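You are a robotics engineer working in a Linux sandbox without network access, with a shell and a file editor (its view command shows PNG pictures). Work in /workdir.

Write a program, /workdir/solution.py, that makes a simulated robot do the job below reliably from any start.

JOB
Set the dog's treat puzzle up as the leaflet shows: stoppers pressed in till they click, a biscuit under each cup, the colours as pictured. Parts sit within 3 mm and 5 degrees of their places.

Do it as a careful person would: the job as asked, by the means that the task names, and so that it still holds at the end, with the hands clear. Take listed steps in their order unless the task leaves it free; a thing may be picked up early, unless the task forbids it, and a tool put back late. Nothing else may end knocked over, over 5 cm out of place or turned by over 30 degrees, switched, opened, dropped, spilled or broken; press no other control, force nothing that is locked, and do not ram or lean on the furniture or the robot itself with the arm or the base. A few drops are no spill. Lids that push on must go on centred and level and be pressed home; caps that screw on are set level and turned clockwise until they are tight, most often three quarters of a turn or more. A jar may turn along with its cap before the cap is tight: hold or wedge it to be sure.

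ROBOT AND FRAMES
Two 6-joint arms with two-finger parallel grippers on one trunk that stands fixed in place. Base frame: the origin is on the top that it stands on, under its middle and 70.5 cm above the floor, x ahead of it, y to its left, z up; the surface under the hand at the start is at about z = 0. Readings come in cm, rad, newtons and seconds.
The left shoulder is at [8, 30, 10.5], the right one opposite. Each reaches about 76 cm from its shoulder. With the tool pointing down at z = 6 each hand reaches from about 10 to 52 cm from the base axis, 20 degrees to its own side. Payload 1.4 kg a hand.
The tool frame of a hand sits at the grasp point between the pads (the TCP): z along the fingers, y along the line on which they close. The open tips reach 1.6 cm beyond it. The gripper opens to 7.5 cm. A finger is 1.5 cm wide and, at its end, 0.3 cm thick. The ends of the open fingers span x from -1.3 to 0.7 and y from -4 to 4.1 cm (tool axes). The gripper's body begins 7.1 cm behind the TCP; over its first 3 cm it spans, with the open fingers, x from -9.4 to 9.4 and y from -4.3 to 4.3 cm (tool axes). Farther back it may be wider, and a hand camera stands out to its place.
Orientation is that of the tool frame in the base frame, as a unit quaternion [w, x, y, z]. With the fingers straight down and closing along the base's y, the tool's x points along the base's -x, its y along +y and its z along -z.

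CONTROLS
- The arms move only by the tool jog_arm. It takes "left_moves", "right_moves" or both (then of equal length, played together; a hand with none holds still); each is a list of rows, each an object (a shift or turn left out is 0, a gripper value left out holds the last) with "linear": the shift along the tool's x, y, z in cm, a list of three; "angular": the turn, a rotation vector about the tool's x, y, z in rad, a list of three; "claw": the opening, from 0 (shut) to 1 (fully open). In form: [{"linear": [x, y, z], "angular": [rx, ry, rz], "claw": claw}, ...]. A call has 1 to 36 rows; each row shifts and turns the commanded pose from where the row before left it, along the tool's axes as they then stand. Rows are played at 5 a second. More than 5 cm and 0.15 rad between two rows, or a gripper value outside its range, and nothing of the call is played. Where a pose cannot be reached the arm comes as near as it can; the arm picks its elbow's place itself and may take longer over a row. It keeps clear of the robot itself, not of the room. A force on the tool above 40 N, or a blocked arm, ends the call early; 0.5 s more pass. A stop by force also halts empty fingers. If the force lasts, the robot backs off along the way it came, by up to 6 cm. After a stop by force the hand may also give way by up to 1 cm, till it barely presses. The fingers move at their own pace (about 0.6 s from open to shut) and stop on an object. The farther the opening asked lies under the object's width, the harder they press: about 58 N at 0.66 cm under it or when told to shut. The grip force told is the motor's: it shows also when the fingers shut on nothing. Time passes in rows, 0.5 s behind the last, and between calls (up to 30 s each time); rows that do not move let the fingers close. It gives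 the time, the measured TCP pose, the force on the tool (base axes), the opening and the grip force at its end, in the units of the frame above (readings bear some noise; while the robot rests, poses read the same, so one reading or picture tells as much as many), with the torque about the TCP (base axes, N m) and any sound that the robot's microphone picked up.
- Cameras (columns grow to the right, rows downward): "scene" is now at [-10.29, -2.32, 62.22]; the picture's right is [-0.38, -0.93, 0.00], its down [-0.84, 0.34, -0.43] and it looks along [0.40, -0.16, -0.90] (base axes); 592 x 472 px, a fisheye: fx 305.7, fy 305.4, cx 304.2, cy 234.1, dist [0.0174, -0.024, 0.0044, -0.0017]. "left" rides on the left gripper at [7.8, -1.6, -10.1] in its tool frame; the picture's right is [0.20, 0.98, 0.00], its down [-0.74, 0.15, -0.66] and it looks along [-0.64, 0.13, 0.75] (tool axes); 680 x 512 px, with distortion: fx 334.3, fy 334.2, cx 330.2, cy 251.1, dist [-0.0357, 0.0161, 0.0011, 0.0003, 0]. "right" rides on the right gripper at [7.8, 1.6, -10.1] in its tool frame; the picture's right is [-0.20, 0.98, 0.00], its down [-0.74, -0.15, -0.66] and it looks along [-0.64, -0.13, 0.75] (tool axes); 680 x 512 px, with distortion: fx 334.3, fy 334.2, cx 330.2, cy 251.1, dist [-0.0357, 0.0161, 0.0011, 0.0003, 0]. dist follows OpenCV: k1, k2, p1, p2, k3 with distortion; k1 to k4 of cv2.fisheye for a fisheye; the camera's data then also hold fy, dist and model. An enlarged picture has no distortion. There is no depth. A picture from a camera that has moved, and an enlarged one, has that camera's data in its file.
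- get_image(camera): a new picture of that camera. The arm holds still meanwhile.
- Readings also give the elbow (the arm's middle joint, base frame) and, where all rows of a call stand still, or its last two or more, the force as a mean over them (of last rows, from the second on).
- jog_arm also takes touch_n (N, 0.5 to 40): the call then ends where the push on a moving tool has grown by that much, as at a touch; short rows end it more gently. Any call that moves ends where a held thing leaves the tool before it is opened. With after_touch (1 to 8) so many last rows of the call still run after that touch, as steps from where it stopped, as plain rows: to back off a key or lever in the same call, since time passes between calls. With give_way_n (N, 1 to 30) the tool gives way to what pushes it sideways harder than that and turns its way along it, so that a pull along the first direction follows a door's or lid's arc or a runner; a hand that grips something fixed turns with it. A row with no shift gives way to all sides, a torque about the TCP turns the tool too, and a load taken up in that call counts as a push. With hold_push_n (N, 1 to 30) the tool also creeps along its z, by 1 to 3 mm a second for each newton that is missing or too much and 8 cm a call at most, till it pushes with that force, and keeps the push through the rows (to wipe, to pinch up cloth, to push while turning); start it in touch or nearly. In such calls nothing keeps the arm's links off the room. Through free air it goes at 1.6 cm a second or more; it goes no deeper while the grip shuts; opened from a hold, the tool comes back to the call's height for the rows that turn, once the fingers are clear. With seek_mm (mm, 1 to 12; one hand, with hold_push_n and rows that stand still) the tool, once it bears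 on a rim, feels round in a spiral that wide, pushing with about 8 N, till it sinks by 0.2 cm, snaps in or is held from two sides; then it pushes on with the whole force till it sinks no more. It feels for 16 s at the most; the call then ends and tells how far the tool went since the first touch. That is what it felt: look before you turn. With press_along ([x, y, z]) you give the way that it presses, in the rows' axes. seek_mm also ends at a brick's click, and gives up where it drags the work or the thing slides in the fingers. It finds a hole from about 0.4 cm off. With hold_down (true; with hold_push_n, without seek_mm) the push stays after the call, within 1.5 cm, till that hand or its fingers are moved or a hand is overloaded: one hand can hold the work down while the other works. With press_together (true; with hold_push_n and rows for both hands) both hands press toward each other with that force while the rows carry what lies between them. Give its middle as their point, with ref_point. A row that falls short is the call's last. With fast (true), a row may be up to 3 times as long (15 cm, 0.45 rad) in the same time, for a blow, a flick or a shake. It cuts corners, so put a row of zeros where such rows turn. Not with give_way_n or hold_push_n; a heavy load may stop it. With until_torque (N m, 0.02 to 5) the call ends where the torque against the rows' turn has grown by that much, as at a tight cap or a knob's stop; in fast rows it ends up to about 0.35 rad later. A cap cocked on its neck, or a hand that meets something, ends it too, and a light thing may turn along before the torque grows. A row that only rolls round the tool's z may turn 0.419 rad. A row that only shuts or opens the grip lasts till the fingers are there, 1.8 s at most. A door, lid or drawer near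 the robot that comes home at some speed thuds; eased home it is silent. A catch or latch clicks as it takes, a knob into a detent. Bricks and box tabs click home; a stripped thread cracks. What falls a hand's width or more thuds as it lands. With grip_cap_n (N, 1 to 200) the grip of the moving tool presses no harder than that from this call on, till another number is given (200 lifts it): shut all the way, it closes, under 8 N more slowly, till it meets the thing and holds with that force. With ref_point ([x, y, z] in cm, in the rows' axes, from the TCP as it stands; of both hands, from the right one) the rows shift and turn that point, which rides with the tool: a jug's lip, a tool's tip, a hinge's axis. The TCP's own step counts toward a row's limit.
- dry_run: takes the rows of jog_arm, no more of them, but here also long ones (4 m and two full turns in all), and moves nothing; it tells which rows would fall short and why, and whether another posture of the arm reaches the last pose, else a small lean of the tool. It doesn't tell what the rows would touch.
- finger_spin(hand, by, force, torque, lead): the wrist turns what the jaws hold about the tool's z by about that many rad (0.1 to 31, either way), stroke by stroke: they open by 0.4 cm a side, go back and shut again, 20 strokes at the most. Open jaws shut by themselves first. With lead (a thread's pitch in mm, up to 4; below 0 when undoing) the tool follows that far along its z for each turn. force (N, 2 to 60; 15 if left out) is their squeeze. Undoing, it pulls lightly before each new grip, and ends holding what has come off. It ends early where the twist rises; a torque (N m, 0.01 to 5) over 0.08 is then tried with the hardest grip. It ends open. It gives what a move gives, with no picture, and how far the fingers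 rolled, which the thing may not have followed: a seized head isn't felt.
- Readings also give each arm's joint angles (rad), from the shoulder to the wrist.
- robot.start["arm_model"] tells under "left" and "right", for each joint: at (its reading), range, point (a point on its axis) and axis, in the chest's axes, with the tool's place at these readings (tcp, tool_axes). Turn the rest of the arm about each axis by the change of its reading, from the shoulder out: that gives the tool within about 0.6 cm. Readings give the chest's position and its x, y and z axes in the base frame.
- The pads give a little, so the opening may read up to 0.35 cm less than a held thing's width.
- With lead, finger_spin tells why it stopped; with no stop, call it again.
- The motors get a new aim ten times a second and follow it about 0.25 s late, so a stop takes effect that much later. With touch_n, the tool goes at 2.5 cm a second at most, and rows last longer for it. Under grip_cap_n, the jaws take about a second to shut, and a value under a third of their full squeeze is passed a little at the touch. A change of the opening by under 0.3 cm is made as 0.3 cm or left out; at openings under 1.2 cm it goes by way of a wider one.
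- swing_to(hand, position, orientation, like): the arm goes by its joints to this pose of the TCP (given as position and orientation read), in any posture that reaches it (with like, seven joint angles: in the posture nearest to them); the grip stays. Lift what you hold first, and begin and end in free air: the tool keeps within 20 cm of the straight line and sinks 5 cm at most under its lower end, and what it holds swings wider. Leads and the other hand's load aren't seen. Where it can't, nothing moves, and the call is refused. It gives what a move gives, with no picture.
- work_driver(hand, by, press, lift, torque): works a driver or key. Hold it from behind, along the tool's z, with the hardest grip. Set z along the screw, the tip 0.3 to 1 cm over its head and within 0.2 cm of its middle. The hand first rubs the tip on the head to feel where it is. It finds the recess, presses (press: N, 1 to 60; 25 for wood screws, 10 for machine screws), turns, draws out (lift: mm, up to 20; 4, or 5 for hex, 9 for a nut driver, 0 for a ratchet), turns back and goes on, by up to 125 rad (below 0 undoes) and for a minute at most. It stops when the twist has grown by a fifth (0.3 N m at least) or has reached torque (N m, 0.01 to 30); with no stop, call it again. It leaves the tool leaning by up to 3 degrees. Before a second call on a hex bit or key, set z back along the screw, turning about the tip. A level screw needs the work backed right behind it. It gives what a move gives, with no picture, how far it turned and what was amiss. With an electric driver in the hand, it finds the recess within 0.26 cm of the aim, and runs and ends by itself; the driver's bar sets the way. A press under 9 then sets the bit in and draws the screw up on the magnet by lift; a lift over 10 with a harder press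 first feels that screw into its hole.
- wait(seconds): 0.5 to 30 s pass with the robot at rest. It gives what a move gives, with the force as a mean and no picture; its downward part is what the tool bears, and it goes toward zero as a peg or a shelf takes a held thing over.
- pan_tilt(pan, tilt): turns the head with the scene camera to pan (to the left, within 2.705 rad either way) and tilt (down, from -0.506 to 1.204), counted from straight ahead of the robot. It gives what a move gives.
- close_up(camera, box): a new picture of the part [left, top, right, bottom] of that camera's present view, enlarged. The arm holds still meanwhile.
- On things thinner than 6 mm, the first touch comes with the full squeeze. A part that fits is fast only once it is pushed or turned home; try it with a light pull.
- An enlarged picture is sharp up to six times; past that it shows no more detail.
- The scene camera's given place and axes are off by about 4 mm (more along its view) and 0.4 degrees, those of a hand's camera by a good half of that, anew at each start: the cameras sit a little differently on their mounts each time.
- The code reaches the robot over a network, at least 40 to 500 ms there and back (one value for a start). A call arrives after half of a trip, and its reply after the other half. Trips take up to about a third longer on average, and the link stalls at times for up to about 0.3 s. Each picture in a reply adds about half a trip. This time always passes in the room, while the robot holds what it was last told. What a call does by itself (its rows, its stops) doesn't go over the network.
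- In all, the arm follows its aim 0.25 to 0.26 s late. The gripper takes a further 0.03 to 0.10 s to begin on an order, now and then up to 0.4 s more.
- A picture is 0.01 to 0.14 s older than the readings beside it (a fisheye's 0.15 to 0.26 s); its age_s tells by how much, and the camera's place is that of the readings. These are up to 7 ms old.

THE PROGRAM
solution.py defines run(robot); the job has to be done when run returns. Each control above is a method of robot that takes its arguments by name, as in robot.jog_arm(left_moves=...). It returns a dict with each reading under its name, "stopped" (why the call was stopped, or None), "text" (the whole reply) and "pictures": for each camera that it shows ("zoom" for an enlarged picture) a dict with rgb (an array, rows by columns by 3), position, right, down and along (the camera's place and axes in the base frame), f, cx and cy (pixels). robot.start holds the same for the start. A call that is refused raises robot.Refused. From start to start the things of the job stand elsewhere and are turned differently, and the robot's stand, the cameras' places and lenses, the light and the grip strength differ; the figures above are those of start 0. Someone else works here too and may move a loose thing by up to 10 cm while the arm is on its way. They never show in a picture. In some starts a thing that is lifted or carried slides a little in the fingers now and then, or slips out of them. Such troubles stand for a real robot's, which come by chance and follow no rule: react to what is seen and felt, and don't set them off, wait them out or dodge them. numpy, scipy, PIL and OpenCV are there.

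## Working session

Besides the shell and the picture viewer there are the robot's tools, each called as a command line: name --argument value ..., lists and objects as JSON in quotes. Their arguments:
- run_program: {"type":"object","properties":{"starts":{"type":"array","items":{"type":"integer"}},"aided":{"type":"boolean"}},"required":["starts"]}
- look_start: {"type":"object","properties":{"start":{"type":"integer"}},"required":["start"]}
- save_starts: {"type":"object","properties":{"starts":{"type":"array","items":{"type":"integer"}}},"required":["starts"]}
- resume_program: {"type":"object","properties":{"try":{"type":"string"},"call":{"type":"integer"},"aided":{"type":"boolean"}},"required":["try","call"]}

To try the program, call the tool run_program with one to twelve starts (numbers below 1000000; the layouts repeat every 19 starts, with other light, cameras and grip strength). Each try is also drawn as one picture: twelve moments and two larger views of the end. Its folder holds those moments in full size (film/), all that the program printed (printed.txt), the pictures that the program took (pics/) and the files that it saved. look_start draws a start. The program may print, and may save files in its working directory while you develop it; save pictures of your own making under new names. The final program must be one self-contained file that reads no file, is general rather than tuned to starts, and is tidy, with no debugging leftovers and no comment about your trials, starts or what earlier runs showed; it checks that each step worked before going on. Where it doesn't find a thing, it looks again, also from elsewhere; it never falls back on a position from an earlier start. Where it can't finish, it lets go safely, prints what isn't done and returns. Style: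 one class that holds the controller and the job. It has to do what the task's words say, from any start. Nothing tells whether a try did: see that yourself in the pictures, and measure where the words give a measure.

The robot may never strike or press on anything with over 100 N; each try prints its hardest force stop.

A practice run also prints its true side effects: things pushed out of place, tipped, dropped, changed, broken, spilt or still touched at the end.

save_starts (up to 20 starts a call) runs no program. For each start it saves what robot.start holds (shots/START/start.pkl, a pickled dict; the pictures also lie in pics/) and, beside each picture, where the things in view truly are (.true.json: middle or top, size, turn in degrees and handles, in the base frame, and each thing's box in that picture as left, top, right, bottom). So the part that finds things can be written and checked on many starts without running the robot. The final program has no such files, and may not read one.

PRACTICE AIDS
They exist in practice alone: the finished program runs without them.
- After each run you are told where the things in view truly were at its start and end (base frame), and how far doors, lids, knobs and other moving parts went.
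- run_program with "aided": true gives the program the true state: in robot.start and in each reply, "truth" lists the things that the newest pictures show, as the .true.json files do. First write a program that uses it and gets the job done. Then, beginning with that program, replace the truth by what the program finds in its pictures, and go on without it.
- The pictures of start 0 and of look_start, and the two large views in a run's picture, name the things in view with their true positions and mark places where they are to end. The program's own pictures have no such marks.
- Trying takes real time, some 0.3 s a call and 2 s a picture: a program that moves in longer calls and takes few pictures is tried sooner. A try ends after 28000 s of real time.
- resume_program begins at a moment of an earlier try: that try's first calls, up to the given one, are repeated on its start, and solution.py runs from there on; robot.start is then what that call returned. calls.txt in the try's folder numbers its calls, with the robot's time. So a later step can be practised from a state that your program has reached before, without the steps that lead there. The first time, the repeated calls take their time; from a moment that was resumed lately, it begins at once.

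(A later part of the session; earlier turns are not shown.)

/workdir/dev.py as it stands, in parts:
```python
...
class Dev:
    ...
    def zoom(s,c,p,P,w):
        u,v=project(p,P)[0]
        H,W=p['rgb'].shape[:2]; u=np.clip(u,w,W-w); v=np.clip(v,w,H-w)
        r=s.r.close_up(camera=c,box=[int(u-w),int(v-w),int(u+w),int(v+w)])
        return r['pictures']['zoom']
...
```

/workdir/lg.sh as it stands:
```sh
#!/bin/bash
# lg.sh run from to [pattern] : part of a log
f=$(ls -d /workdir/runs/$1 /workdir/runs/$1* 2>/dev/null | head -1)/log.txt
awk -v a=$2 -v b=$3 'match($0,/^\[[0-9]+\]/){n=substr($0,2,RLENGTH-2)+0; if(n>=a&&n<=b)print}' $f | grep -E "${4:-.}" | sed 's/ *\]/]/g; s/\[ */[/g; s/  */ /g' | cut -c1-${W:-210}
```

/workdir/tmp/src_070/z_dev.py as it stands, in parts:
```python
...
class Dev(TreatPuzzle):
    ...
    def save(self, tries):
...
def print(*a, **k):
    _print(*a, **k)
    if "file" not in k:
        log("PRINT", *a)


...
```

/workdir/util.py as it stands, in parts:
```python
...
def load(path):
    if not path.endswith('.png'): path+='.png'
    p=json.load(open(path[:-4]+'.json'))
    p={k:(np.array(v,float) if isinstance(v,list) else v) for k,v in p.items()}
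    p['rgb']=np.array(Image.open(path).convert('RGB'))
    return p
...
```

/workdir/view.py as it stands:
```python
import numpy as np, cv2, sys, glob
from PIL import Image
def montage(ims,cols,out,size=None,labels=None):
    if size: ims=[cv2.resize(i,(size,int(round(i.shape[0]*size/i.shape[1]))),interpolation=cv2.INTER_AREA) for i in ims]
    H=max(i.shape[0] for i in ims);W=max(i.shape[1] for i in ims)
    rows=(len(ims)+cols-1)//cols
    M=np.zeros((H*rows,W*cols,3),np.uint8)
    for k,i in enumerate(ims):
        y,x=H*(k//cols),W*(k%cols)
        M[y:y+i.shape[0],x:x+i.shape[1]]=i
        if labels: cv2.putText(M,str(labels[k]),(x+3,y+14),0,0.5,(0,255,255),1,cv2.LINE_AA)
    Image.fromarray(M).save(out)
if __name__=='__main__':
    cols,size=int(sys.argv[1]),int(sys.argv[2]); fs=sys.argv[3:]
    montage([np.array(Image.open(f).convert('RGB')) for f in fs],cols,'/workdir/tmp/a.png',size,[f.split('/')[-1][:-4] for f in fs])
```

View /workdir/tmp/a.png

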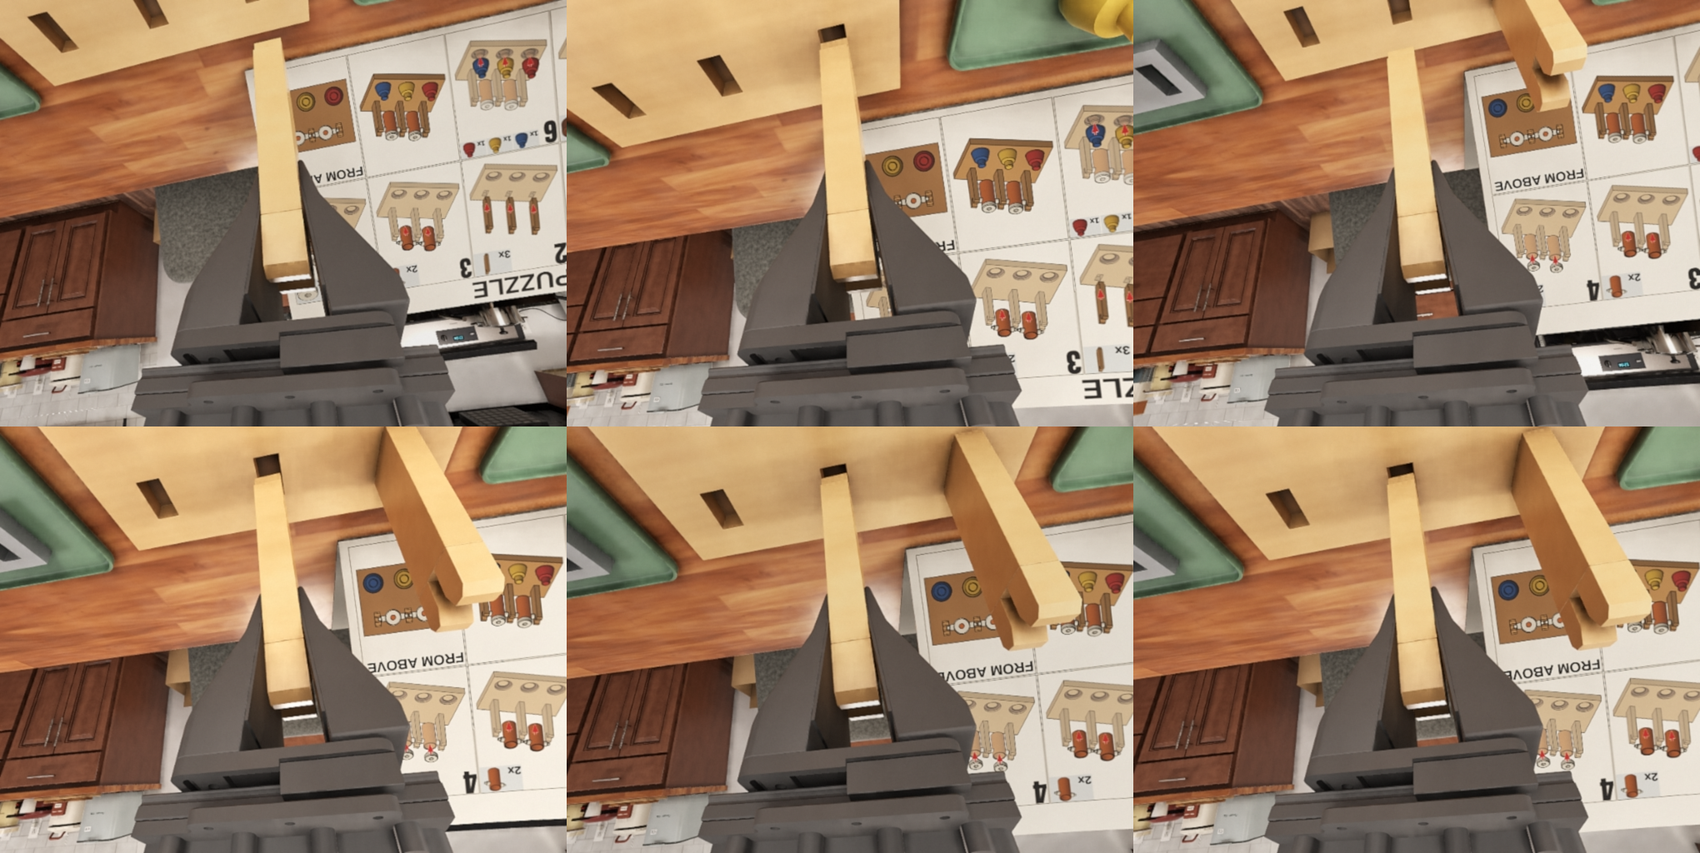

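run_program --starts '[1010]'

```text
start 1010: the program ran to its end; ended at 567 s after 188 calls; force stops 0; side effects: none; picture: runs/072_start1010/film.png
truly, at the start (base frame, cm): puzzle board middle [30.3, -8.6, 1.2], turned -89.0 degrees; puzzle upright middle [36.9, -32.7, 7.6], turned -90.0 degrees; puzzle upright middle [36.9, -40.2, 7.6], turned -90.0 degrees; puzzle upright middle [36.9, -47.7, 7.6], turned -90.0 degrees; treat bottle middle [26.9, -34.0, 4.7], turned -90.0 degrees; treat bottle middle [26.9, -46.4, 4.7], turned -90.0 degrees; dog biscuit middle [24.7, 35.0, 1.3], turned -93.0 degrees; hiding cup middle [35.7, 25.5, 3.3], turned -93.0 degrees; dog biscuit middle [24.4, 28.8, 1.3], turned -93.0 degrees; hiding cup middle [35.3, 17.2, 3.3], turned -93.0 degrees; dog biscuit middle [24.1, 22.6, 1.3], turned -93.0 degrees; hiding cup middle [36.1, 33.8, 3.3], turned -93.0 degrees; bottle stopper middle [22.0, 15.1, 1.4], turned -93.0 degrees; bottle stopper middle [29.1, 12.3, 1.4], turned -93.0 degrees; upright tray middle [31.7, -40.2, 1.0], turned -90.0 degrees; treat tray middle [29.6, 23.3, 0.6], turned -93.0 degrees
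truly, at the end (base frame, cm): puzzle board middle [30.3, -8.6, 1.2], turned -89.0 degrees; puzzle upright middle [35.2, -0.3, 8.0], turned -89.0 degrees; puzzle upright middle [13.6, -49.8, 7.1], turned -136.0 degrees; puzzle upright middle [36.9, -47.7, 7.6], turned -90.0 degrees; treat bottle middle [26.9, -34.0, 4.7], turned -90.0 degrees; treat bottle middle [26.9, -46.4, 4.7], turned -90.0 degrees; dog biscuit middle [24.7, 35.0, 1.3], turned -93.0 degrees; hiding cup middle [35.7, 25.5, 3.3], turned -93.0 degrees; dog biscuit middle [24.4, 28.8, 1.3], turned -93.0 degrees; hiding cup middle [35.3, 17.2, 3.3], turned -93.0 degrees; dog biscuit middle [24.1, 22.6, 1.3], turned -93.0 degrees; hiding cup middle [36.1, 33.8, 3.3], turned -93.0 degrees; bottle stopper middle [22.0, 15.1, 1.4], turned -93.0 degrees; bottle stopper middle [29.1, 12.3, 1.4], turned -93.0 degrees; coffee mill crank middle [29.0, -78.7, 19.8], turned to 0.0 degrees (shut 0.0, open 360.0); coffee mill drawer middle [26.8, -72.0, 3.2], slid to 0.0 (shut 0.0, open 7.5)
truly, parts that move: coffee mill crank turns from 0 (shut) to 360 (open) degrees: 0 at the start, 0 to 0 on the way, 0 at the end; coffee mill drawer slides from 0 (shut) to 75 (open) mm: 0 at the start, 0 to 0 on the way, 0 at the end
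Setback: the upright does not go in
Setback: the upright does not go in
Given up: too many setbacks. Not in place: upright, upright, bottle, bottle, stopper, stopper, biscuit, biscuit, biscuit, blue cup, yellow cup, red cup.
calls 188 real 833 s, cpu 313 s
```

```bash
cd /workdir && cp tmp/final_070.py solution.py; W=190 ./lg.sh 072_start1010 0 90 'calibrated|MEASURE|OFFSET|touch_n.: 6|STEP|CONFIRM|fit board' | tail -52
```

```text
[26] fit board clear 0.96 score 0.68 sight 0.67 col 0.97 at [29.98 -8.93 -0.13] yaw -0.9 tilt 1.8 d [-1.24 -0.26 -0.13 0.14 1.75 -1.2]
[28] fit board clear 0.93 score 0.68 sight 0.65 col 0.97 at [31.29 -8.87 -0.02] yaw 0.2 tilt 0.2 d [0.07 -0.21 -0.02 -0.21 0.11 -0.07]
[30] fit board clear 0.97 score 0.70 sight 0.60 col 0.99 at [31.08 -8.72 -0.1] yaw 0.3 tilt 0.2 d [-0.14 -0.05 -0.1 -0.17 0.16 0.09]
[30] calibrated right [0.02 -0.14 -0.32 -0.92 0.88 -1.48] [0.16 0.22 -0.16] [-0.38 0.15 0.29]
[34] fit board clear 0.97 score 0.73 sight 1.00 col 0.95 at [31.22 -8.66 0.] yaw 0.3 tilt 0.0 d [-0.23 0.14 0. 0.02 -0.02 0.27]
[34] STEP upright [5. 8.3 0.9] setbacks 0
[46] fit board clear 0.96 score 0.72 sight 0.36 col 0.98 at [31.19 -8.68 0.03] yaw 0.4 tilt 0.2 d [-0.04 -0.02 0.03 0.16 -0.13 0.11]
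[48] fit board clear 0.96 score 0.73 sight 0.40 col 0.99 at [31.31 -8.68 0.09] yaw 0.2 tilt 0.2 d [0.12 0.01 0.06 0.02 0.03 -0.21]
[48] MEASURE upright off [-0.02 0.18 3.13 -0.39 0.86 0.62] grip [-0.68 -0.06 0.37 0.46 0.5 0.54]
[48] OFFSET 0.18 3.13 [-0.02 0.18 3.13 -0.39 0.86 0.62]
[50] fit board clear 0.96 score 0.74 sight 0.42 col 0.99 at [31.27 -8.62 0.09] yaw 0.3 tilt 0.2 d [-0.04 0.05 0. -0.01 0.01 0.1]
[50] MEASURE upright off [-0.12 -0.1 2.56 0.14 0.16 -0.17] grip [-0.68 -0.05 0.36 0.45 0.43 0.61]
[50] OFFSET 0.16 2.56 [-0.12 -0.1 2.56 0.14 0.16 -0.17]
[51] OFFSET 0.07 2.15 [0.05 -0.05 2.15 0.24 0.03 -0.29]
[52] OFFSET 0.06 1.84 [0.01 -0.06 1.84 -0. -0.19 -0.23]
[53] jog right 5 {'touch_n': 6} t 193.1 P [33.95, -0.78, 12.54] F [-0.6, -0.8, -0.4] gap 1.52 55.9 stopped in row 5 (right hand): the force on the tool changed by as much as was asked; the c
[53] OFFSET 0.10 1.46 [-0. -0.1 1.46 0.24 -0.42 -0.3]
[55] fit board clear 0.95 score 0.72 sight 0.42 col 0.99 at [31.23 -8.58 0.08] yaw 0.3 tilt 0.2 d [-0.05 0.04 -0. 0. 0.06 0.08]
[55] MEASURE upright off [0.16 -0.04 2.54 0.11 -0.47 -0.11] grip [-0.68 -0.06 0.36 0.47 0.45 0.43]
[55] OFFSET 0.17 2.54 [0.16 -0.04 2.54 0.11 -0.47 -0.11]
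[56] OFFSET 0.21 2.43 [0.2 0.04 2.43 0.09 -0.58 0.11]
[57] OFFSET 0.10 1.78 [-0.06 -0.08 1.78 0. 0.23 -0.01]
[58] OFFSET 0.22 1.61 [-0.22 0.05 1.61 -0.28 0.45 0.29]
[59] OFFSET 0.11 1.66 [0.01 0.11 1.66 0. 0.23 -0.01]
[60] OFFSET 0.02 1.42 [-0.02 -0.01 1.42 0. 0.23 -0.01]
[61] jog right 4 {'touch_n': 6} t 204.6 P [34.02, -0.67, 11.13] F [1.1, 1.4, 1.9] gap 1.52 56.1
[61] OFFSET 0.08 0.04 [0.05 -0.06 0.04 0. -0.02 -0.01]
[64] fit board clear 0.94 score 0.67 sight 0.59 col 0.90 at [31.2 -8.63 0.09] yaw 0.3 tilt 0.1 d [-0.02 -0.05 0.01 -0.07 -0.05 -0.01]
[64] CONFIRM upright [-0.37 -0. 0.23 -0.09 0.24 -0.51] snug 0.86 sight 0.78 gain 0.01
[64] STEP upright [5. 0. 0.9] setbacks 0
[75] fit board clear 0.91 score 0.63 sight 0.42 col 0.91 at [31.18 -8.7 0.01] yaw 0.5 tilt 0.1 d [-0.03 -0.07 -0.08 -0.1 -0.07 0.12]
[77] fit board clear 0.89 score 0.57 sight 0.49 col 0.77 at [31.26 -8.7 0.03] yaw 0.2 tilt 0.1 d [0.08 0. 0.01 -0.08 0.1 -0.23]
[77] MEASURE upright off [0.01 -0.08 3.48 -0.37 -0.11 -0.3] grip [-0. 0. -0. 0.01 -0.03 0.04]
[77] OFFSET 0.08 3.48 [0.01 -0.08 3.48 -0.37 -0.11 -0.3]
[79] fit board clear 0.89 score 0.59 sight 0.48 col 0.72 at [31.29 -8.69 0.03] yaw 0.1 tilt 0.1 d [0.03 0.01 -0. 0.01 -0.01 -0.09]
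[79] MEASURE upright off [-0.02 0.02 2.46 -0.03 -0.27 0.18] grip [-0. -0. -0. 0.03 -0.02 0.03]
[79] OFFSET 0.03 2.46 [-0.02 0.02 2.46 -0.03 -0.27 0.18]
[80] OFFSET 0.02 2.24 [0.01 0.02 2.24 0.18 -0.16 0.17]
[81] OFFSET 0.06 1.85 [-0.06 0.01 1.85 0.1 -0.05 0.04]
[82] jog right 5 {'touch_n': 6} t 255.5 P [34.61, -8.86, 13.54] F [-2.1, -0.5, -0.8] gap 1.52 56.1 stopped in row 5 (right hand): the force on the tool changed by as much as was asked; the c
[82] OFFSET 0.01 0.66 [0. -0.01 0.66 0.07 -0.16 0.15]
[84] fit board clear 0.90 score 0.57 sight 0.50 col 0.72 at [31.29 -8.69 0.] yaw 0.1 tilt 0.1 d [0. -0.01 -0.03 -0.05 0.01 0.01]
[84] MEASURE upright off [-0.03 -0.05 2.51 0.07 0. 0.24] grip [0. -0. -0. 0.04 0.01 0.03]
[84] OFFSET 0.05 2.51 [-0.03 -0.05 2.51 0.07 0. 0.24]
[85] OFFSET 0.07 2.24 [-0.06 0.02 2.24 -0.07 0.32 -0.11]
[86] OFFSET 0.02 1.59 [-0.01 0.02 1.59 -0.07 0.32 -0.11]
[87] jog right 4 {'touch_n': 6} t 263.4 P [34.55, -8.73, 13.55] F [0.8, 1.5, 2.1] gap 1.52 56.1 stopped in row 4 (right hand): the force on the tool changed by as much as was asked; the comm
[87] OFFSET 0.15 0.70 [-0.07 0.13 0.7 0.15 -0.15 0.04]
[89] fit board clear 0.90 score 0.58 sight 0.48 col 0.70 at [31.21 -8.63 0.01] yaw 0.3 tilt 0.1 d [-0.08 0.07 0. -0.01 -0.03 0.18]
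[89] MEASURE upright off [-0.18 0.01 2.53 0.18 -0.07 -0.11] grip [0.01 -0. -0.01 0.03 0. 0.06]
[89] OFFSET 0.18 2.53 [-0.18 0.01 2.53 0.18 -0.07 -0.11]
[90] OFFSET 0.18 2.32 [0.13 0.12 2.32 0.3 -0.24 -0.26]
```

```bash
cd /workdir && W=190 ./lg.sh 072_start1010 34 48 'PLAN|SLID|seen|fit upright' | tail -22; echo; W=190 ./lg.sh 072_start1010 64 80 'PLAN|SLID|seen|fit upright|jog' | tail -30; echo;  W=150 ./lg.sh 072_start1010 100 188 'PLAN|SLID|touch_n.: 6|SET DOWN at'; cat show.py | head -20
```

```text
[34] PLAN upright [37.94 -33.03 0.38] right yaw -0 lean 22 0.1s
[37] seen upright in 37 clear 0.86 col 0.97 [37.31 -32.88 7.66] yaw -1 tilt 1
[40] fit upright clear 0.84 score 0.61 sight 0.68 col 0.97 at [36.94 -32.76 0.46] yaw -2.3 tilt 0.7 d [-0.31 0.18 -0.1 -0.09 -0.32 -1.34]
[44] fit upright clear 0.93 score 0.66 sight 0.55 col 0.99 at [37.4 -32.87 2.78] yaw -3.1 tilt 1.6 d [0. -0. -0. 0.02 0.04 -0.06]
[46] fit upright clear 0.82 score 0.58 sight 0.55 col 0.87 at [36.72 -0.08 10.9] yaw 1.0 tilt 4.2 d [-0.01 -0. 0.02 -0.01 -0.15 -0.15]
[48] fit upright clear 0.92 score 0.55 sight 0.55 col 0.89 at [36.26 -0.19 4.15] yaw 0.7 tilt 0.8 d [0. 0. -0.01 0.03 0.04 -0.12]

[64] fit upright clear 0.86 score 0.64 sight 0.78 col 0.81 at [36.16 -0.33 1.1] yaw 0.2 tilt 0.6 d [0.01 -0.02 0.09 -0.12 -0.5 -0.14]
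[64] fit upright clear 0.84 score 0.65 sight 0.78 col 0.80 at [35.78 -0.31 1.24] yaw -0.2 tilt 0.2 d [-0.37 -0. 0.23 -0.09 0.24 -0.51]
[64] PLAN upright [37.83 -40.97 0.65] right yaw -1 lean 22 0.1s
[65] jog right 27 {'grip_cap_n': 200} t 216.8 P [33.06, -40.55, 19.4] F [1.2, 0.3, 0.8] gap 3.62 0.1
[66] seen upright in 66 clear 0.86 col 0.97 [37.49 -40.43 7.53] yaw -0 tilt 1
[67] jog right 1 {} t 219.8 P [32.92, -40.12, 19.12] F [0.2, -0.3, -0.2] gap 3.62 0.1
[68] jog right 5 {'touch_n': 12} t 223.8 P [35.61, -40.0, 12.5] F [-1.5, 0.8, -1.1] gap 3.62 0.0
[69] fit upright clear 0.83 score 0.53 sight 0.76 col 0.95 at [37.4 -40.36 0.54] yaw -1.0 tilt 0.9 d [-0.06 0.16 0.12 -0.17 0.04 -0.81]
[70] jog right 2 {'touch_n': 10} t 226.3 P [36.19, -39.99, 10.6] F [-0.4, 0.5, 0.2] gap 3.62 0.1
[71] jog right 3 {'grip_cap_n': 55} t 228.0 P [36.22, -39.96, 10.55] F [-0.2, -0.1, 1.2] gap 1.52 56.1
[72] jog right 3 {} t 229.6 P [36.15, -39.86, 13.05] F [-0.6, 0.2, -1.3] gap 1.52 55.5
[73] fit upright clear 0.94 score 0.69 sight 0.58 col 0.92 at [37.47 -40.3 2.88] yaw -0.4 tilt 1.2 d [0. -0. -0. -0.01 0.02 0.06]
[74] jog right 22 {} t 238.2 P [34.81, -8.81, 20.74] F [0.6, -0.2, -0.2] gap 1.52 55.5
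[75] fit upright clear 0.83 score 0.55 sight 0.91 col 0.82 at [36.56 -8.76 8.77] yaw -2.6 tilt 0.7 d [0. 0. -0. 0. 0. -0.]
[75] SLID upright [0.42 -0.1 -1.95] [-0.06 -0.72 -2.33]
[76] jog right 7 {} t 245.1 P [34.61, -8.84, 16.37] F [1.4, 0.5, 0.8] gap 1.52 55.3
[77] fit upright clear 0.87 score 0.58 sight 0.91 col 0.85 at [36.26 -8.76 4.41] yaw -0.1 tilt 0.5 d [-0. 0. -0. 0. 0.01 0.]
[78] jog right 1 {} t 248.7 P [34.55, -8.85, 15.37] F [2.2, 2.1, 1.1] gap 1.52 56.2
[79] fit upright clear 0.89 score 0.58 sight 0.90 col 0.85 at [36.26 -8.65 3.4] yaw 0.3 tilt 0.3 d [0. -0. 0. 0. 0. -0.]
[80] jog right 1 {} t 252.2 P [34.63, -8.85, 15.12] F [0.8, 0.7, -0.2] gap 1.52 55.5

[104] jog right 5 {'touch_n': 6} t 288.9 P [34.27, -8.68, 13.55] F [-0.1, -0.5, -1.0] gap 1.52 56.4 stopped in row 5 (right hand): the force on the to
[112] jog right 5 {'touch_n': 6} t 300.6 P [34.59, -8.79, 13.54] F [-1.1, -0.2, -1.2] gap 1.52 55.4 stopped in row 5 (right hand): the force on the to
[118] jog right 4 {'touch_n': 6} t 322.3 P [14.13, -48.84, 11.69] F [0.6, -1.1, -0.4] gap 1.52 56.1
[121] SET DOWN at [14. -50. 0.] rest tilt 0
[134] PLAN DETOUR upright [10.98 -42.34 1.81] right yaw -58 lean 16 0.7s
[136] PLAN upright [14.14 -49.32 0.17] right yaw -93 lean 16 0.1s
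[155] jog right 5 {'touch_n': 6} t 494.9 P [34.87, -8.71, 12.07] F [-0.4, -0.2, -0.6] gap 1.52 56.1 stopped in row 4 (right hand): the force on the to
[161] jog right 5 {'touch_n': 6} t 504.3 P [34.81, -8.72, 12.08] F [-0.4, 0.6, 0.1] gap 1.52 55.9 stopped in row 5 (right hand): the force on the tool
[166] jog right 5 {'touch_n': 6} t 512.4 P [34.55, -8.96, 12.18] F [-1.6, -0.2, -0.9] gap 1.52 56.4 stopped in row 4 (right hand): the force on the to
[174] jog right 4 {'touch_n': 6} t 525.5 P [35.2, -8.75, 12.08] F [-2.2, -1.0, -1.1] gap 1.52 56.2 stopped in row 3 (right hand): the force on the too
[178] jog right 5 {'touch_n': 6} t 532.4 P [35.01, -8.87, 11.97] F [-1.3, -1.3, -0.9] gap 1.52 55.9 stopped in row 4 (right hand): the force on the to
[184] jog right 4 {'touch_n': 6} t 556.2 P [13.67, -49.29, 10.03] F [-0.1, -0.3, 0.2] gap 1.52 56.1 stopped in row 4 (right hand): the force on the to
[187] SET DOWN at [14. -50. 0.] rest tilt 0
"""show.py run cols size n1 n2 ...  : pictures with the fits drawn in"""
import sys,glob,pickle,numpy as np,cv2
from PIL import Image
from view import montage
run=sorted(glob.glob(f'/workdir/runs/{sys.argv[1]}') or glob.glob(f'/workdir/runs/{sys.argv[1]}*'))[-1]
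fits,draw,pics=pickle.load(open(run+'/fits.pkl','rb'))
files=dict(zip(pics,sorted((f for f in glob.glob(run+'/pics/*.png') if '/000_' not in f),key=lambda f:int(f.split('/')[-1].split('_')[0]))))
ims=[];ns=[]
args=sys.argv[4:] or sorted(draw)
for a in args:
    n=int(str(a).split(':')[0]); box=[int(x) for x in str(a).split(':')[1].split(',')] if ':' in str(a) else None
    k=files[n]
    im=np.array(Image.open(k).convert('RGB')); sc=1; x0=y0=0
    if box: x0,y0,x1,y1=box; sc=int(sys.argv[3])/(x1-x0); im=cv2.resize(im[y0:y1,x0:x1],None,fx=sc,fy=sc,interpolation=cv2.INTER_CUBIC)
    for px,o,s in draw.get(n,[]):
        if s<float(__import__('os').environ.get('MIN',0)): continue
        for u,kk in zip((px-[x0,y0]+.5)*sc-.5,o):
            if abs(u).max()<3000: cv2.circle(im,(int(round(u[0]*16)),int(round(u[1]*16))),11,((0,255,0) if s>.62 else (255,0,255)) if kk else (0,90,255),-1,cv2.LINE_AA,4)
    ims.append(im);ns.append(n)
montage(ims,int(sys.argv[2]),'/workdir/tmp/a.png',int(sys.argv[3]),ns)
```

```bash
cd /workdir && python3 show.py 072_start1010 4 440 44:220,0,460,400 46:220,0,460,400 48:220,0,460,400 55:220,0,460,400 73:220,0,460,400 75:220,0,460,400 79:220,0,460,400 84:220,0,460,400; python3 -c "
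from PIL import Image; print(Image.open('/workdir/tmp/a.png').size)"
```

```text
(1760, 1466)
```

View /workdir/tmp/a.png

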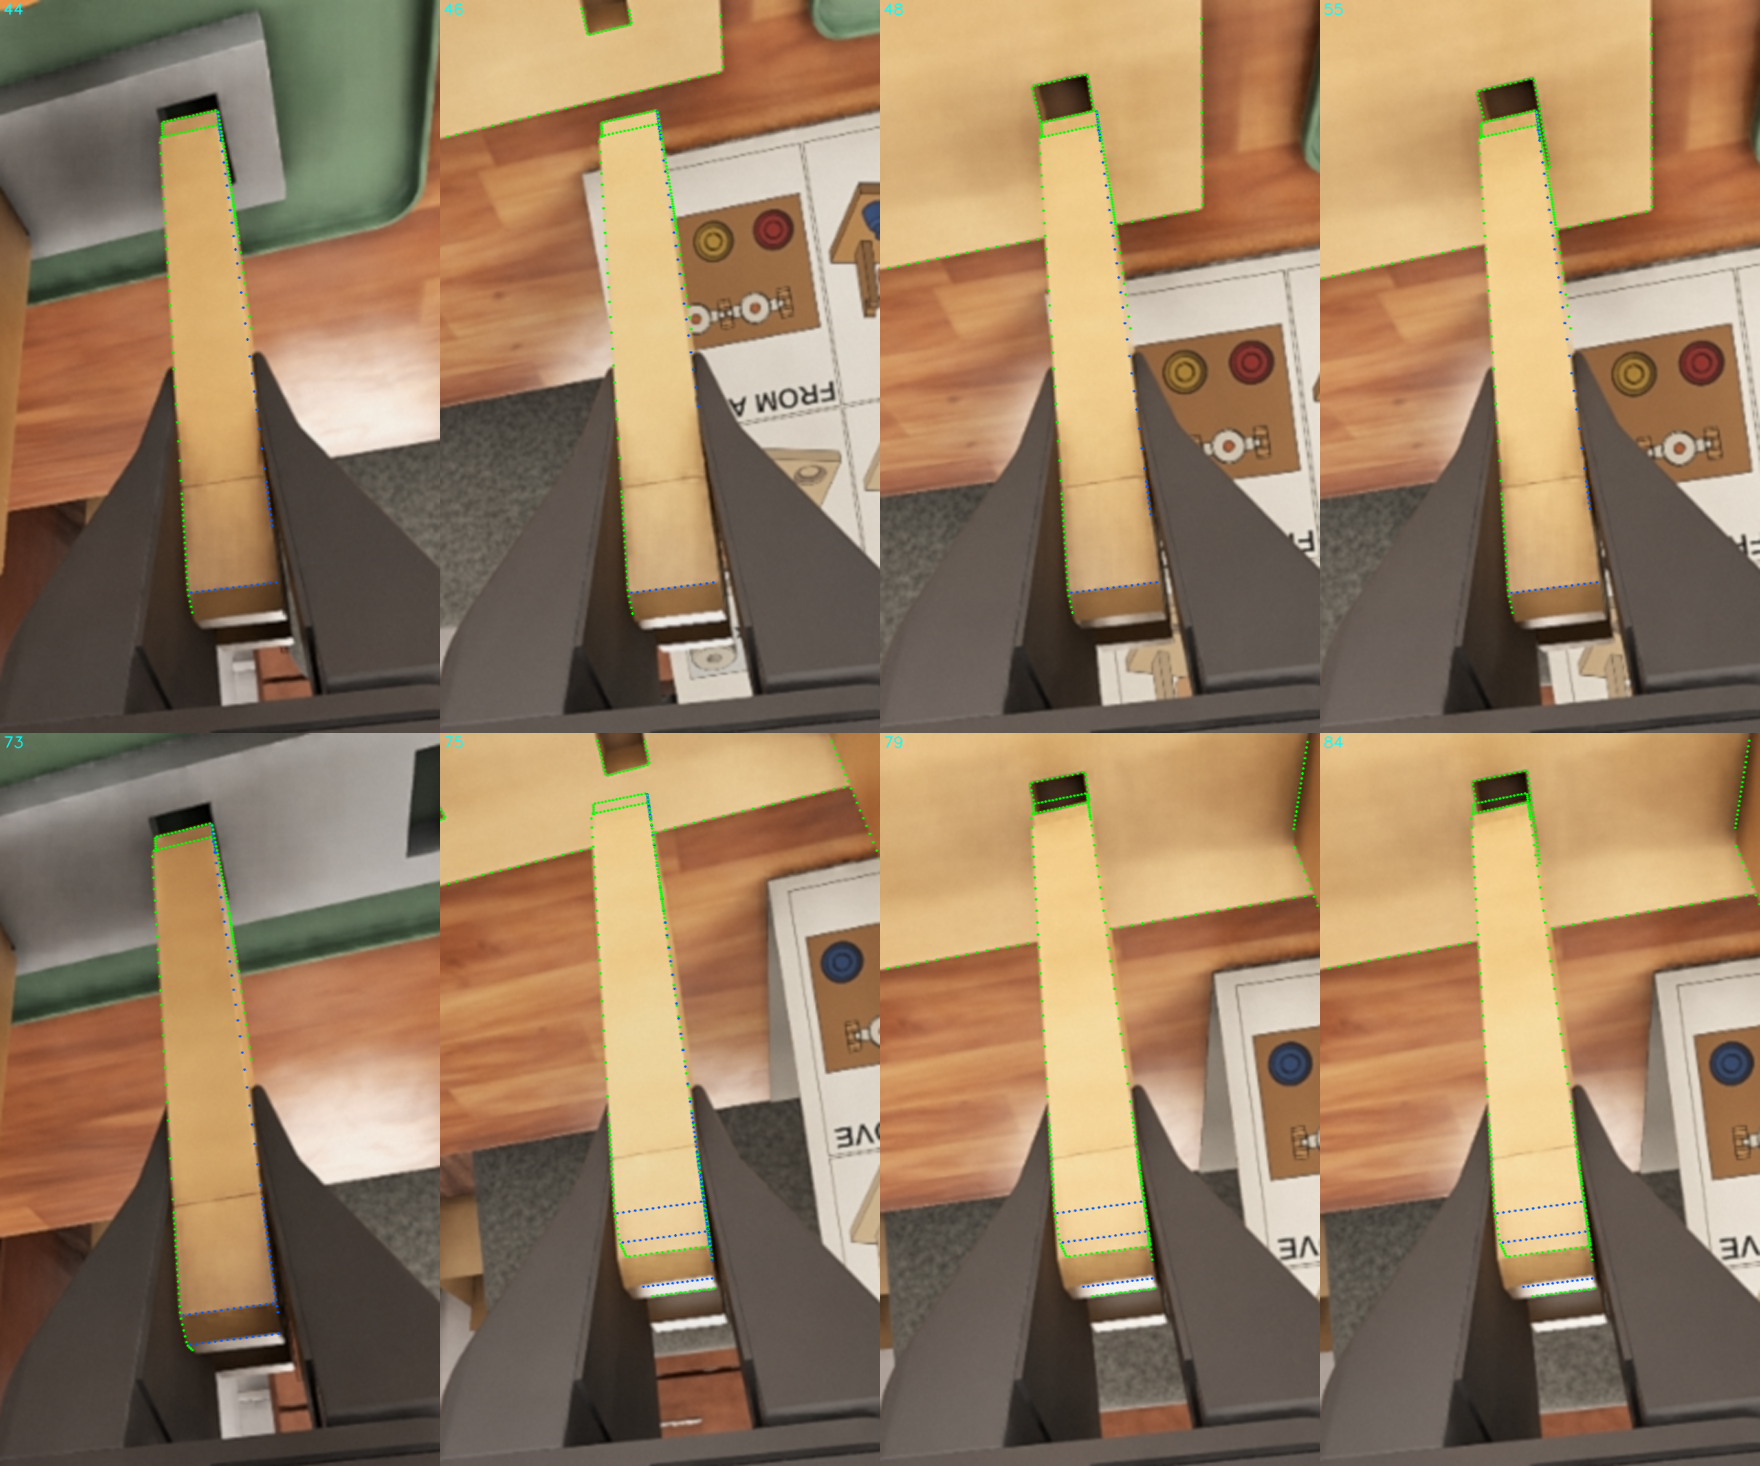

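```bash
cd /workdir && W=170 ./lg.sh 072_start1010 136 168 'PLAN|SLID|fit upright|MEASURE|OFFSET|seen|touch_n.: 6' | cut -c1-150 | head -40; python3 - <<'E'
import pickle
fits,draw,pics=pickle.load(open('/workdir/runs/072_start1010/fits.pkl','rb'))
print([p for p in pics if p>130])
E
```

```text
[136] seen upright in 136 clear 0.87 col 0.97 [14.29 -49.22 7.27] yaw 87 tilt 1
[136] PLAN upright [14.14 -49.32 0.17] right yaw -93 lean 16 0.1s
[138] seen upright in 138 clear 0.90 col 0.95 [14.17 -49.4 7.22] yaw 85 tilt 2
[141] fit upright clear 0.86 score 0.58 sight 1.00 col 0.93 at [13.94 -49.77 -0.24] yaw 82.4 tilt 1.8 d [-0.06 -0.27 -0.37 -0.6 -0.15 -2.37]
[145] fit upright clear 0.95 score 0.72 sight 0.73 col 0.98 at [13.82 -49.34 2.87] yaw 79.7 tilt 1.0 d [0.05 0.24 -0.05 1.04 -0.26 -0.23]
[148] fit upright clear 0.89 score 0.69 sight 0.55 col 0.84 at [37.95 -7.56 17.54] yaw -176.9 tilt 14.1 d [-0. -0. 0. -0. -0.01 -0.]
[150] fit upright clear 0.95 score 0.57 sight 0.70 col 0.87 at [36.38 -8.43 4.28] yaw 178.2 tilt 0.4 d [-0. 0.02 0. 0.08 -0. 0.03]
[150] MEASURE upright off [0.17 0.16 3.36 0.05 0.47 -2.2] grip [0.1 -0.08 -0.39 0.59 1.22 2.32]
[150] OFFSET 0.23 3.36 [0.17 0.16 3.36 0.05 0.47 -2.2]
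[152] fit upright clear 0.95 score 0.65 sight 0.70 col 0.77 at [36.1 -8.64 3.76] yaw 179.7 tilt 0.5 d [-0.16 0.01 0.27 0.05 0.64 -0.16]
[152] MEASURE upright off [0.07 -0.09 2.58 0.05 -0.07 -0.6] grip [0.11 -0.06 -0.4 0.52 1.2 2.37]
[152] OFFSET 0.12 2.58 [0.07 -0.09 2.58 0.05 -0.07 -0.6]
[153] OFFSET 0.10 2.13 [0.01 -0.1 2.13 0.01 -0.22 -0.02]
[154] OFFSET 0.07 1.93 [-0.05 0.04 1.93 -0. -0.22 0.1]
[155] jog right 5 {'touch_n': 6} t 494.9 P [34.87, -8.71, 12.07] F [-0.4, -0.2, -0.6] gap 1.52 56.1 stopped in row 4 (right hand): the force on the to
[155] OFFSET 0.07 1.49 [-0.06 -0.04 1.49 -0.12 -0.11 0.08]
[157] fit upright clear 0.91 score 0.57 sight 0.74 col 0.95 at [35.94 -8.52 3.47] yaw -179.5 tilt 0.9 d [-0.26 0. -0.04 0.02 1.09 -0.15]
[157] MEASURE upright off [0.04 0.03 2.6 -0.07 -0.13 0.21] grip [0.11 -0.08 -0.39 0.59 1.25 2.33]
[157] OFFSET 0.05 2.60 [0.04 0.03 2.6 -0.07 -0.13 0.21]
[158] OFFSET 0.07 2.29 [0.06 0.04 2.29 -0.08 -0.19 0.18]
[159] OFFSET 0.14 1.80 [-0.12 0.08 1.8 0.26 0.38 0.13]
[160] OFFSET 0.06 1.75 [0.02 -0.06 1.75 -0.04 0.15 -0.16]
[161] jog right 5 {'touch_n': 6} t 504.3 P [34.81, -8.72, 12.08] F [-0.4, 0.6, 0.1] gap 1.52 55.9 stopped in row 5 (right hand): the force on the tool
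[161] OFFSET 0.07 1.48 [-0.07 0.02 1.48 0.29 -0.18 0.]
[163] fit upright clear 0.95 score 0.58 sight 0.70 col 0.95 at [36.14 -8.63 3.38] yaw -179.5 tilt 0.2 d [-0. 0.01 0. 0.04 0. 0.03]
[163] MEASURE upright off [0.1 -0.01 2.46 0.01 -0.07 0.1] grip [0.11 -0.08 -0.39 0.61 1.25 2.32]
[163] OFFSET 0.10 2.46 [0.1 -0.01 2.46 0.01 -0.07 0.1]
[164] OFFSET 0.18 2.31 [0.13 0.13 2.31 0.17 -0.29 0.18]
[165] OFFSET 0.08 1.75 [-0.07 0.04 1.75 -0.03 0.17 -0.07]
[166] jog right 5 {'touch_n': 6} t 512.4 P [34.55, -8.96, 12.18] F [-1.6, -0.2, -0.9] gap 1.52 56.4 stopped in row 4 (right hand): the force on the to
[166] OFFSET 0.32 1.57 [-0.25 -0.2 1.57 -0.01 0.06 -0.19]
[168] fit upright clear 0.95 score 0.58 sight 0.70 col 0.94 at [35.97 -8.69 3.41] yaw -179.8 tilt 0.2 d [-0. 0.01 0. 0.03 -0.01 0.01]
[168] MEASURE upright off [-0.44 -0.08 2.49 -0.02 0.12 -0.04] grip [0.11 -0.08 -0.4 0.59 1.27 2.3]
[168] OFFSET 0.45 2.49 [-0.44 -0.08 2.49 -0.02 0.12 -0.04]
[132, 134, 136, 138, 141, 145, 148, 150, 152, 157, 163, 168, 170, 176, 182]
```

```bash
cd /workdir && python3 show.py 072_start1010 4 440 145:220,0,460,400 152:220,0,460,400 163:220,0,460,400 176:220,0,460,400 145:270,20,390,140 152:270,20,390,140 163:270,20,390,140 176:270,20,390,140
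```

```text
(no output)
```

View /workdir/tmp/a.png

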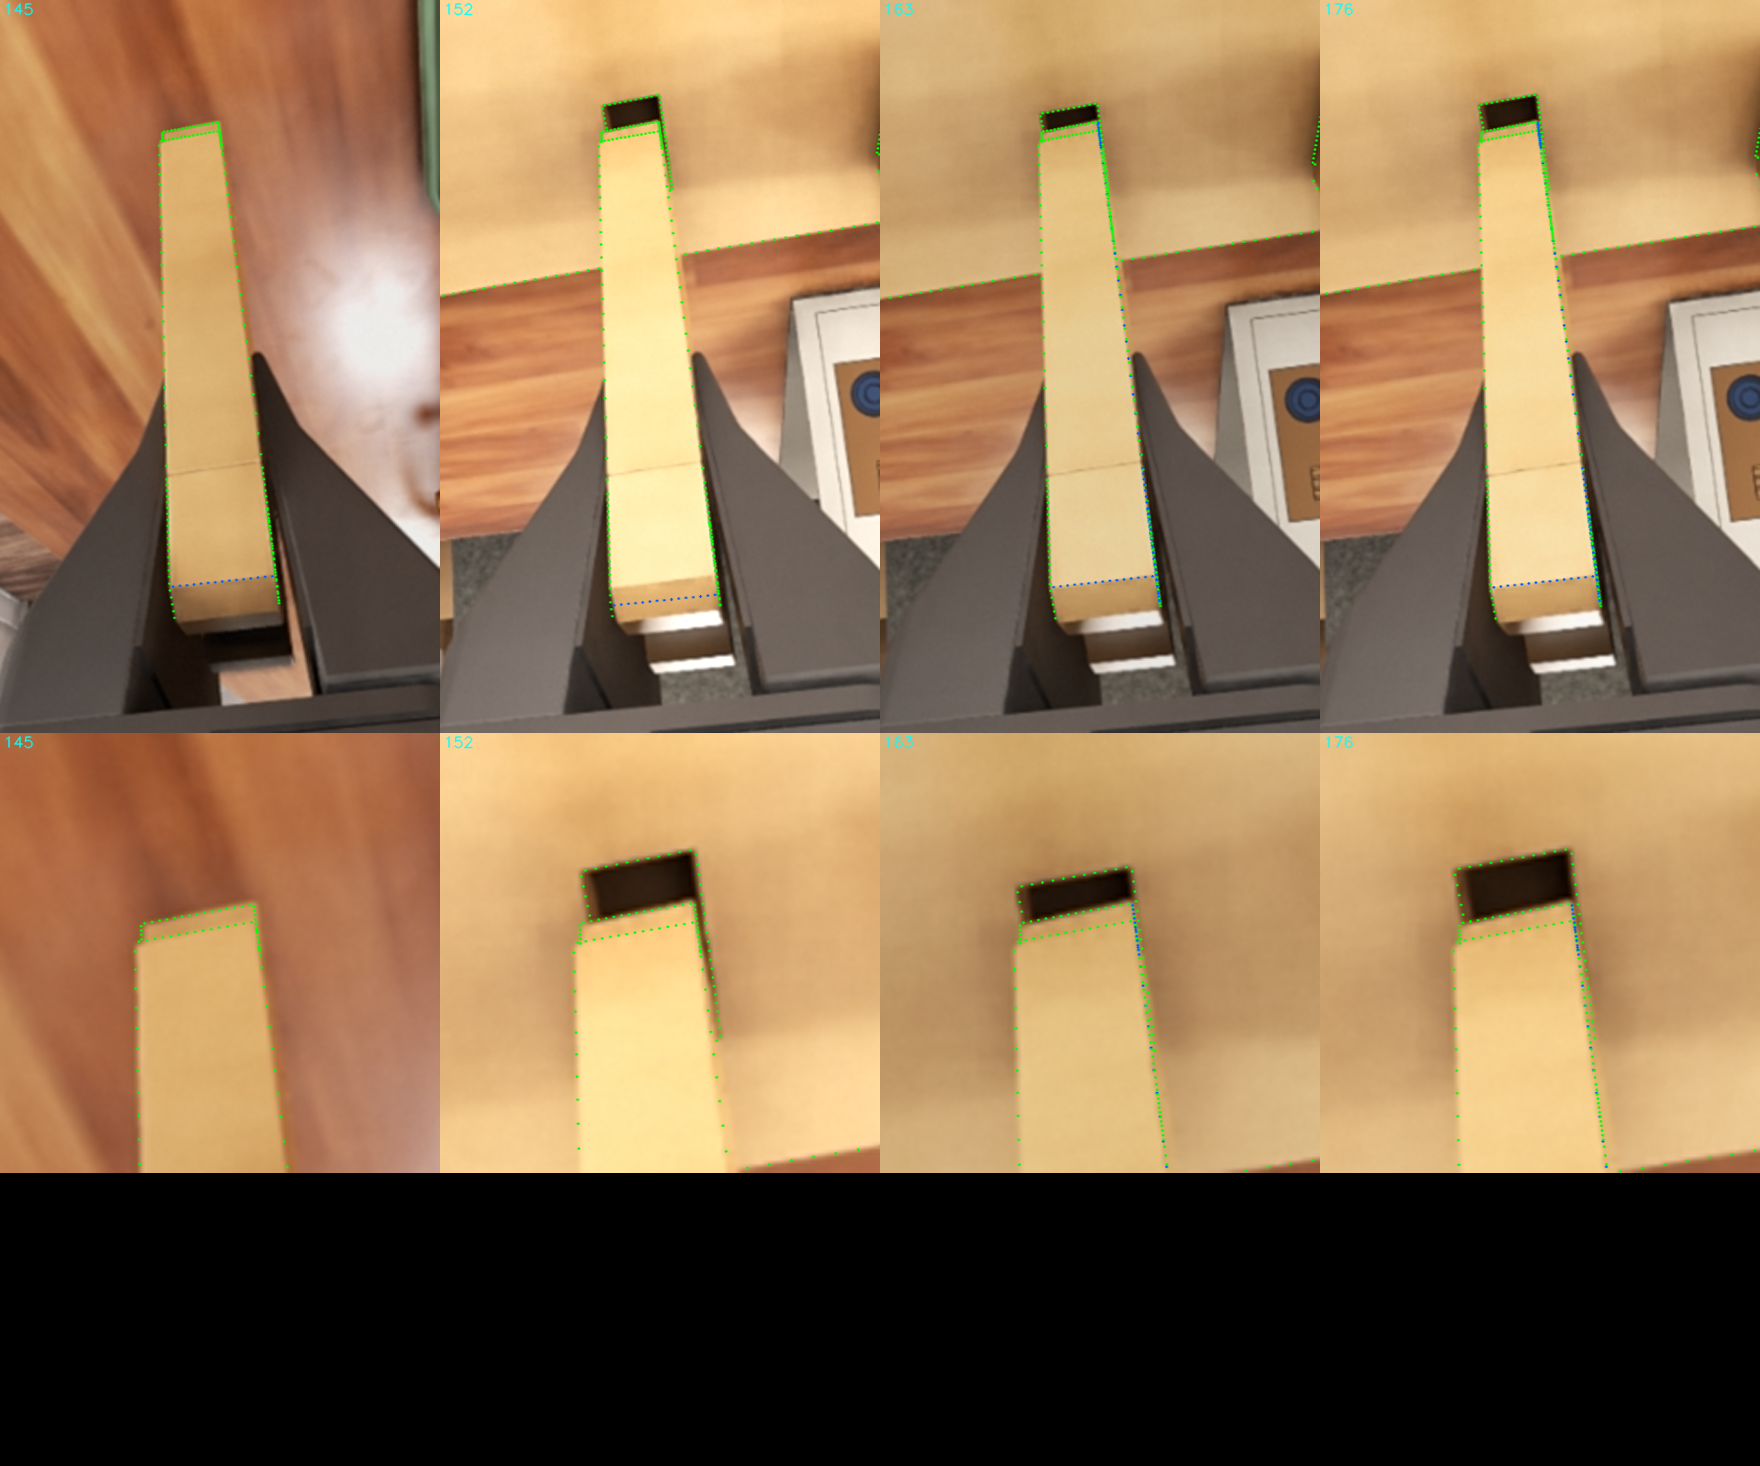

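```bash
cd /workdir && cat > solution.py <<'E'
def run(robot):
    r = robot.get_image(camera="right")
    print(r["text"][:10])
    for t in r.get("truth", []):
        if "upright" in t["name"] or "board" in t["name"]: print({k: v for k, v in t.items() if k != "box"})
    robot.close_up(camera="right", box=[275, 30, 385, 140])
    r = robot.get_image(camera="scene")
    robot.close_up(camera="scene", box=[250, 130, 370, 250])
    print(robot.wait(seconds=0.5)["text"][:900])
E
```

```text
(no output)
```

resume_program --try "072_start1010" --call 161 --aided true

```text
start 1010: the program ran to its end; ended at 508 s after 5 calls; force stops 0; side effects: tp upright1 is still touched; picture: runs/073_start1010/film.png
truly, at the start (base frame, cm): puzzle board middle [30.3, -8.6, 1.2], turned -89.0 degrees; puzzle upright middle [36.9, -32.7, 7.6], turned -90.0 degrees; puzzle upright middle [36.9, -40.2, 7.6], turned -90.0 degrees; puzzle upright middle [36.9, -47.7, 7.6], turned -90.0 degrees; treat bottle middle [26.9, -34.0, 4.7], turned -90.0 degrees; treat bottle middle [26.9, -46.4, 4.7], turned -90.0 degrees; dog biscuit middle [24.7, 35.0, 1.3], turned -93.0 degrees; hiding cup middle [35.7, 25.5, 3.3], turned -93.0 degrees; dog biscuit middle [24.4, 28.8, 1.3], turned -93.0 degrees; hiding cup middle [35.3, 17.2, 3.3], turned -93.0 degrees; dog biscuit middle [24.1, 22.6, 1.3], turned -93.0 degrees; hiding cup middle [36.1, 33.8, 3.3], turned -93.0 degrees; bottle stopper middle [22.0, 15.1, 1.4], turned -93.0 degrees; bottle stopper middle [29.1, 12.3, 1.4], turned -93.0 degrees; upright tray middle [31.7, -40.2, 1.0], turned -90.0 degrees; treat tray middle [29.6, 23.3, 0.6], turned -93.0 degrees
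truly, at the end (base frame, cm): puzzle board middle [30.3, -8.6, 1.2], turned -89.0 degrees; puzzle upright middle [35.2, -0.3, 8.0], turned -89.0 degrees; puzzle upright middle [35.1, -8.4, 9.5], turned -87.0 degrees; treat bottle middle [26.9, -34.0, 4.7], turned -90.0 degrees; dog biscuit middle [24.7, 35.0, 1.3], turned -93.0 degrees; hiding cup middle [35.7, 25.5, 3.3], turned -93.0 degrees; dog biscuit middle [24.4, 28.8, 1.3], turned -93.0 degrees; hiding cup middle [35.3, 17.2, 3.3], turned -93.0 degrees; dog biscuit middle [24.1, 22.6, 1.3], turned -93.0 degrees; hiding cup middle [36.1, 33.8, 3.3], turned -93.0 degrees; bottle stopper middle [22.0, 15.1, 1.4], turned -93.0 degrees; bottle stopper middle [29.1, 12.3, 1.4], turned -93.0 degrees; treat puzzle leaflet middle [54.0, 18.0, 13.3], turned -90.0 degrees; upright tray middle [31.7, -40.2, 1.0], turned -90.0 degrees; treat tray middle [29.6, 23.3, 0.6], turned -93.0 degrees
truly, parts that move: coffee mill crank turns from 0 (shut) to 360 (open) degrees: 0 at the start, 0 to 0 on the way, 0 at the end; coffee mill drawer slides from 0 (shut) to 75 (open) mm: 0 at the start, 0 to 0 on the way, 0 at the end
taken
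{'name': 'puzzle board', 'centre': [30.3, -8.6, 1.2], 'size': [25.0, 18.4, 2.4], 'yaw': -89.0, 'tilt': 0, 'foot_top_z': [0.0, 2.4]}
{'name': 'puzzle upright', 'centre': [35.2, -0.3, 8.0], 'size': [1.6, 4.0, 14.2], 'yaw': -89.0, 'tilt': 0, 'foot_top_z': [0.9, 15.1]}
{'name': 'puzzle upright', 'centre': [35.1, -8.4, 9.5], 'size': [1.6, 4.0, 14.2], 'yaw': -87.0, 'tilt': 0, 'foot_top_z': [2.4, 16.6]}
{'name': 'puzzle upright', 'centre': [36.9, -47.7, 7.6], 'size': [1.6, 4.0, 14.2], 'yaw': -90.0, 'tilt': 0, 'foot_top_z': [0.5, 14.7]}
{'name': 'upright tray', 'centre': [31.7, -40.2, 1.0], 'size': [30.0, 22.0, 2.0], 'yaw': -90.0, 'tilt': 0, 'foot_top_z': [0.0, 2.0]}
time_s: 508.2
left_position: [-6.11, 70.77, 27.32]
left_orientation: [-0.181, 0.754, -0.582, -0.245]
left_ft_force: [0.3, 0.9, -0.3]
left_mean force: [0.08, -0.1, 0.0]
left_moment: [0.01, -0.03, 0.02]
left_finger_gap: 7.5
left_gripper_force: 0.0
left_joint angles: [-1.859, 0.361, 0.0, 0.85, 1.311, 1.566, -0.031]
left_elbow: [2.8, 40.91, 35.22]
right_position: [34.83, -8.72, 12.08]
right_orientation: [0.129, -0.014, 0.992, 0.007]
right_ft_force: [0.3, 0.8, -0.4]
right_mean force: [-0.76, -0.17, -0.7]
right_moment: [-0.01, 0.02, 0.01]
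right_finger_gap: 1.52
right_gripper_force: 55.7
right_joint angles: [0.632, 0.265, 0.0, 1.525, 1.131, 1.707, 0.586]
right_elbow: [13.2, -24.7, 35.99]
chest position: [0.0, 0.01, 10.49]
chest axes: [[1.0, 0.0, 0.0], [0.0, 1.0, 0.0], [0.0, 0.0, 1.0]]
head pan, tilt: [-0.244, 1.018]
```

```bash
cd /workdir && cp tmp/final_070.py solution.py; ls runs/073_start1010/pics | tail -12; python3 - <<'E'
from PIL import Image
import glob
fs=sorted(glob.glob('/workdir/runs/073_start1010/pics/*zoom.png'))[-2:]
M=Image.new('RGB',(1200,600))
for i,f in enumerate(fs): M.paste(Image.open(f).convert('RGB').resize((600,600)),(600*i,0))
M.save('/workdir/tmp/a.png')
E
```

```text
194_right.json
194_right.png
195_zoom.json
195_zoom.png
196_scene.json
196_scene.png
197_zoom.json
197_zoom.png
```

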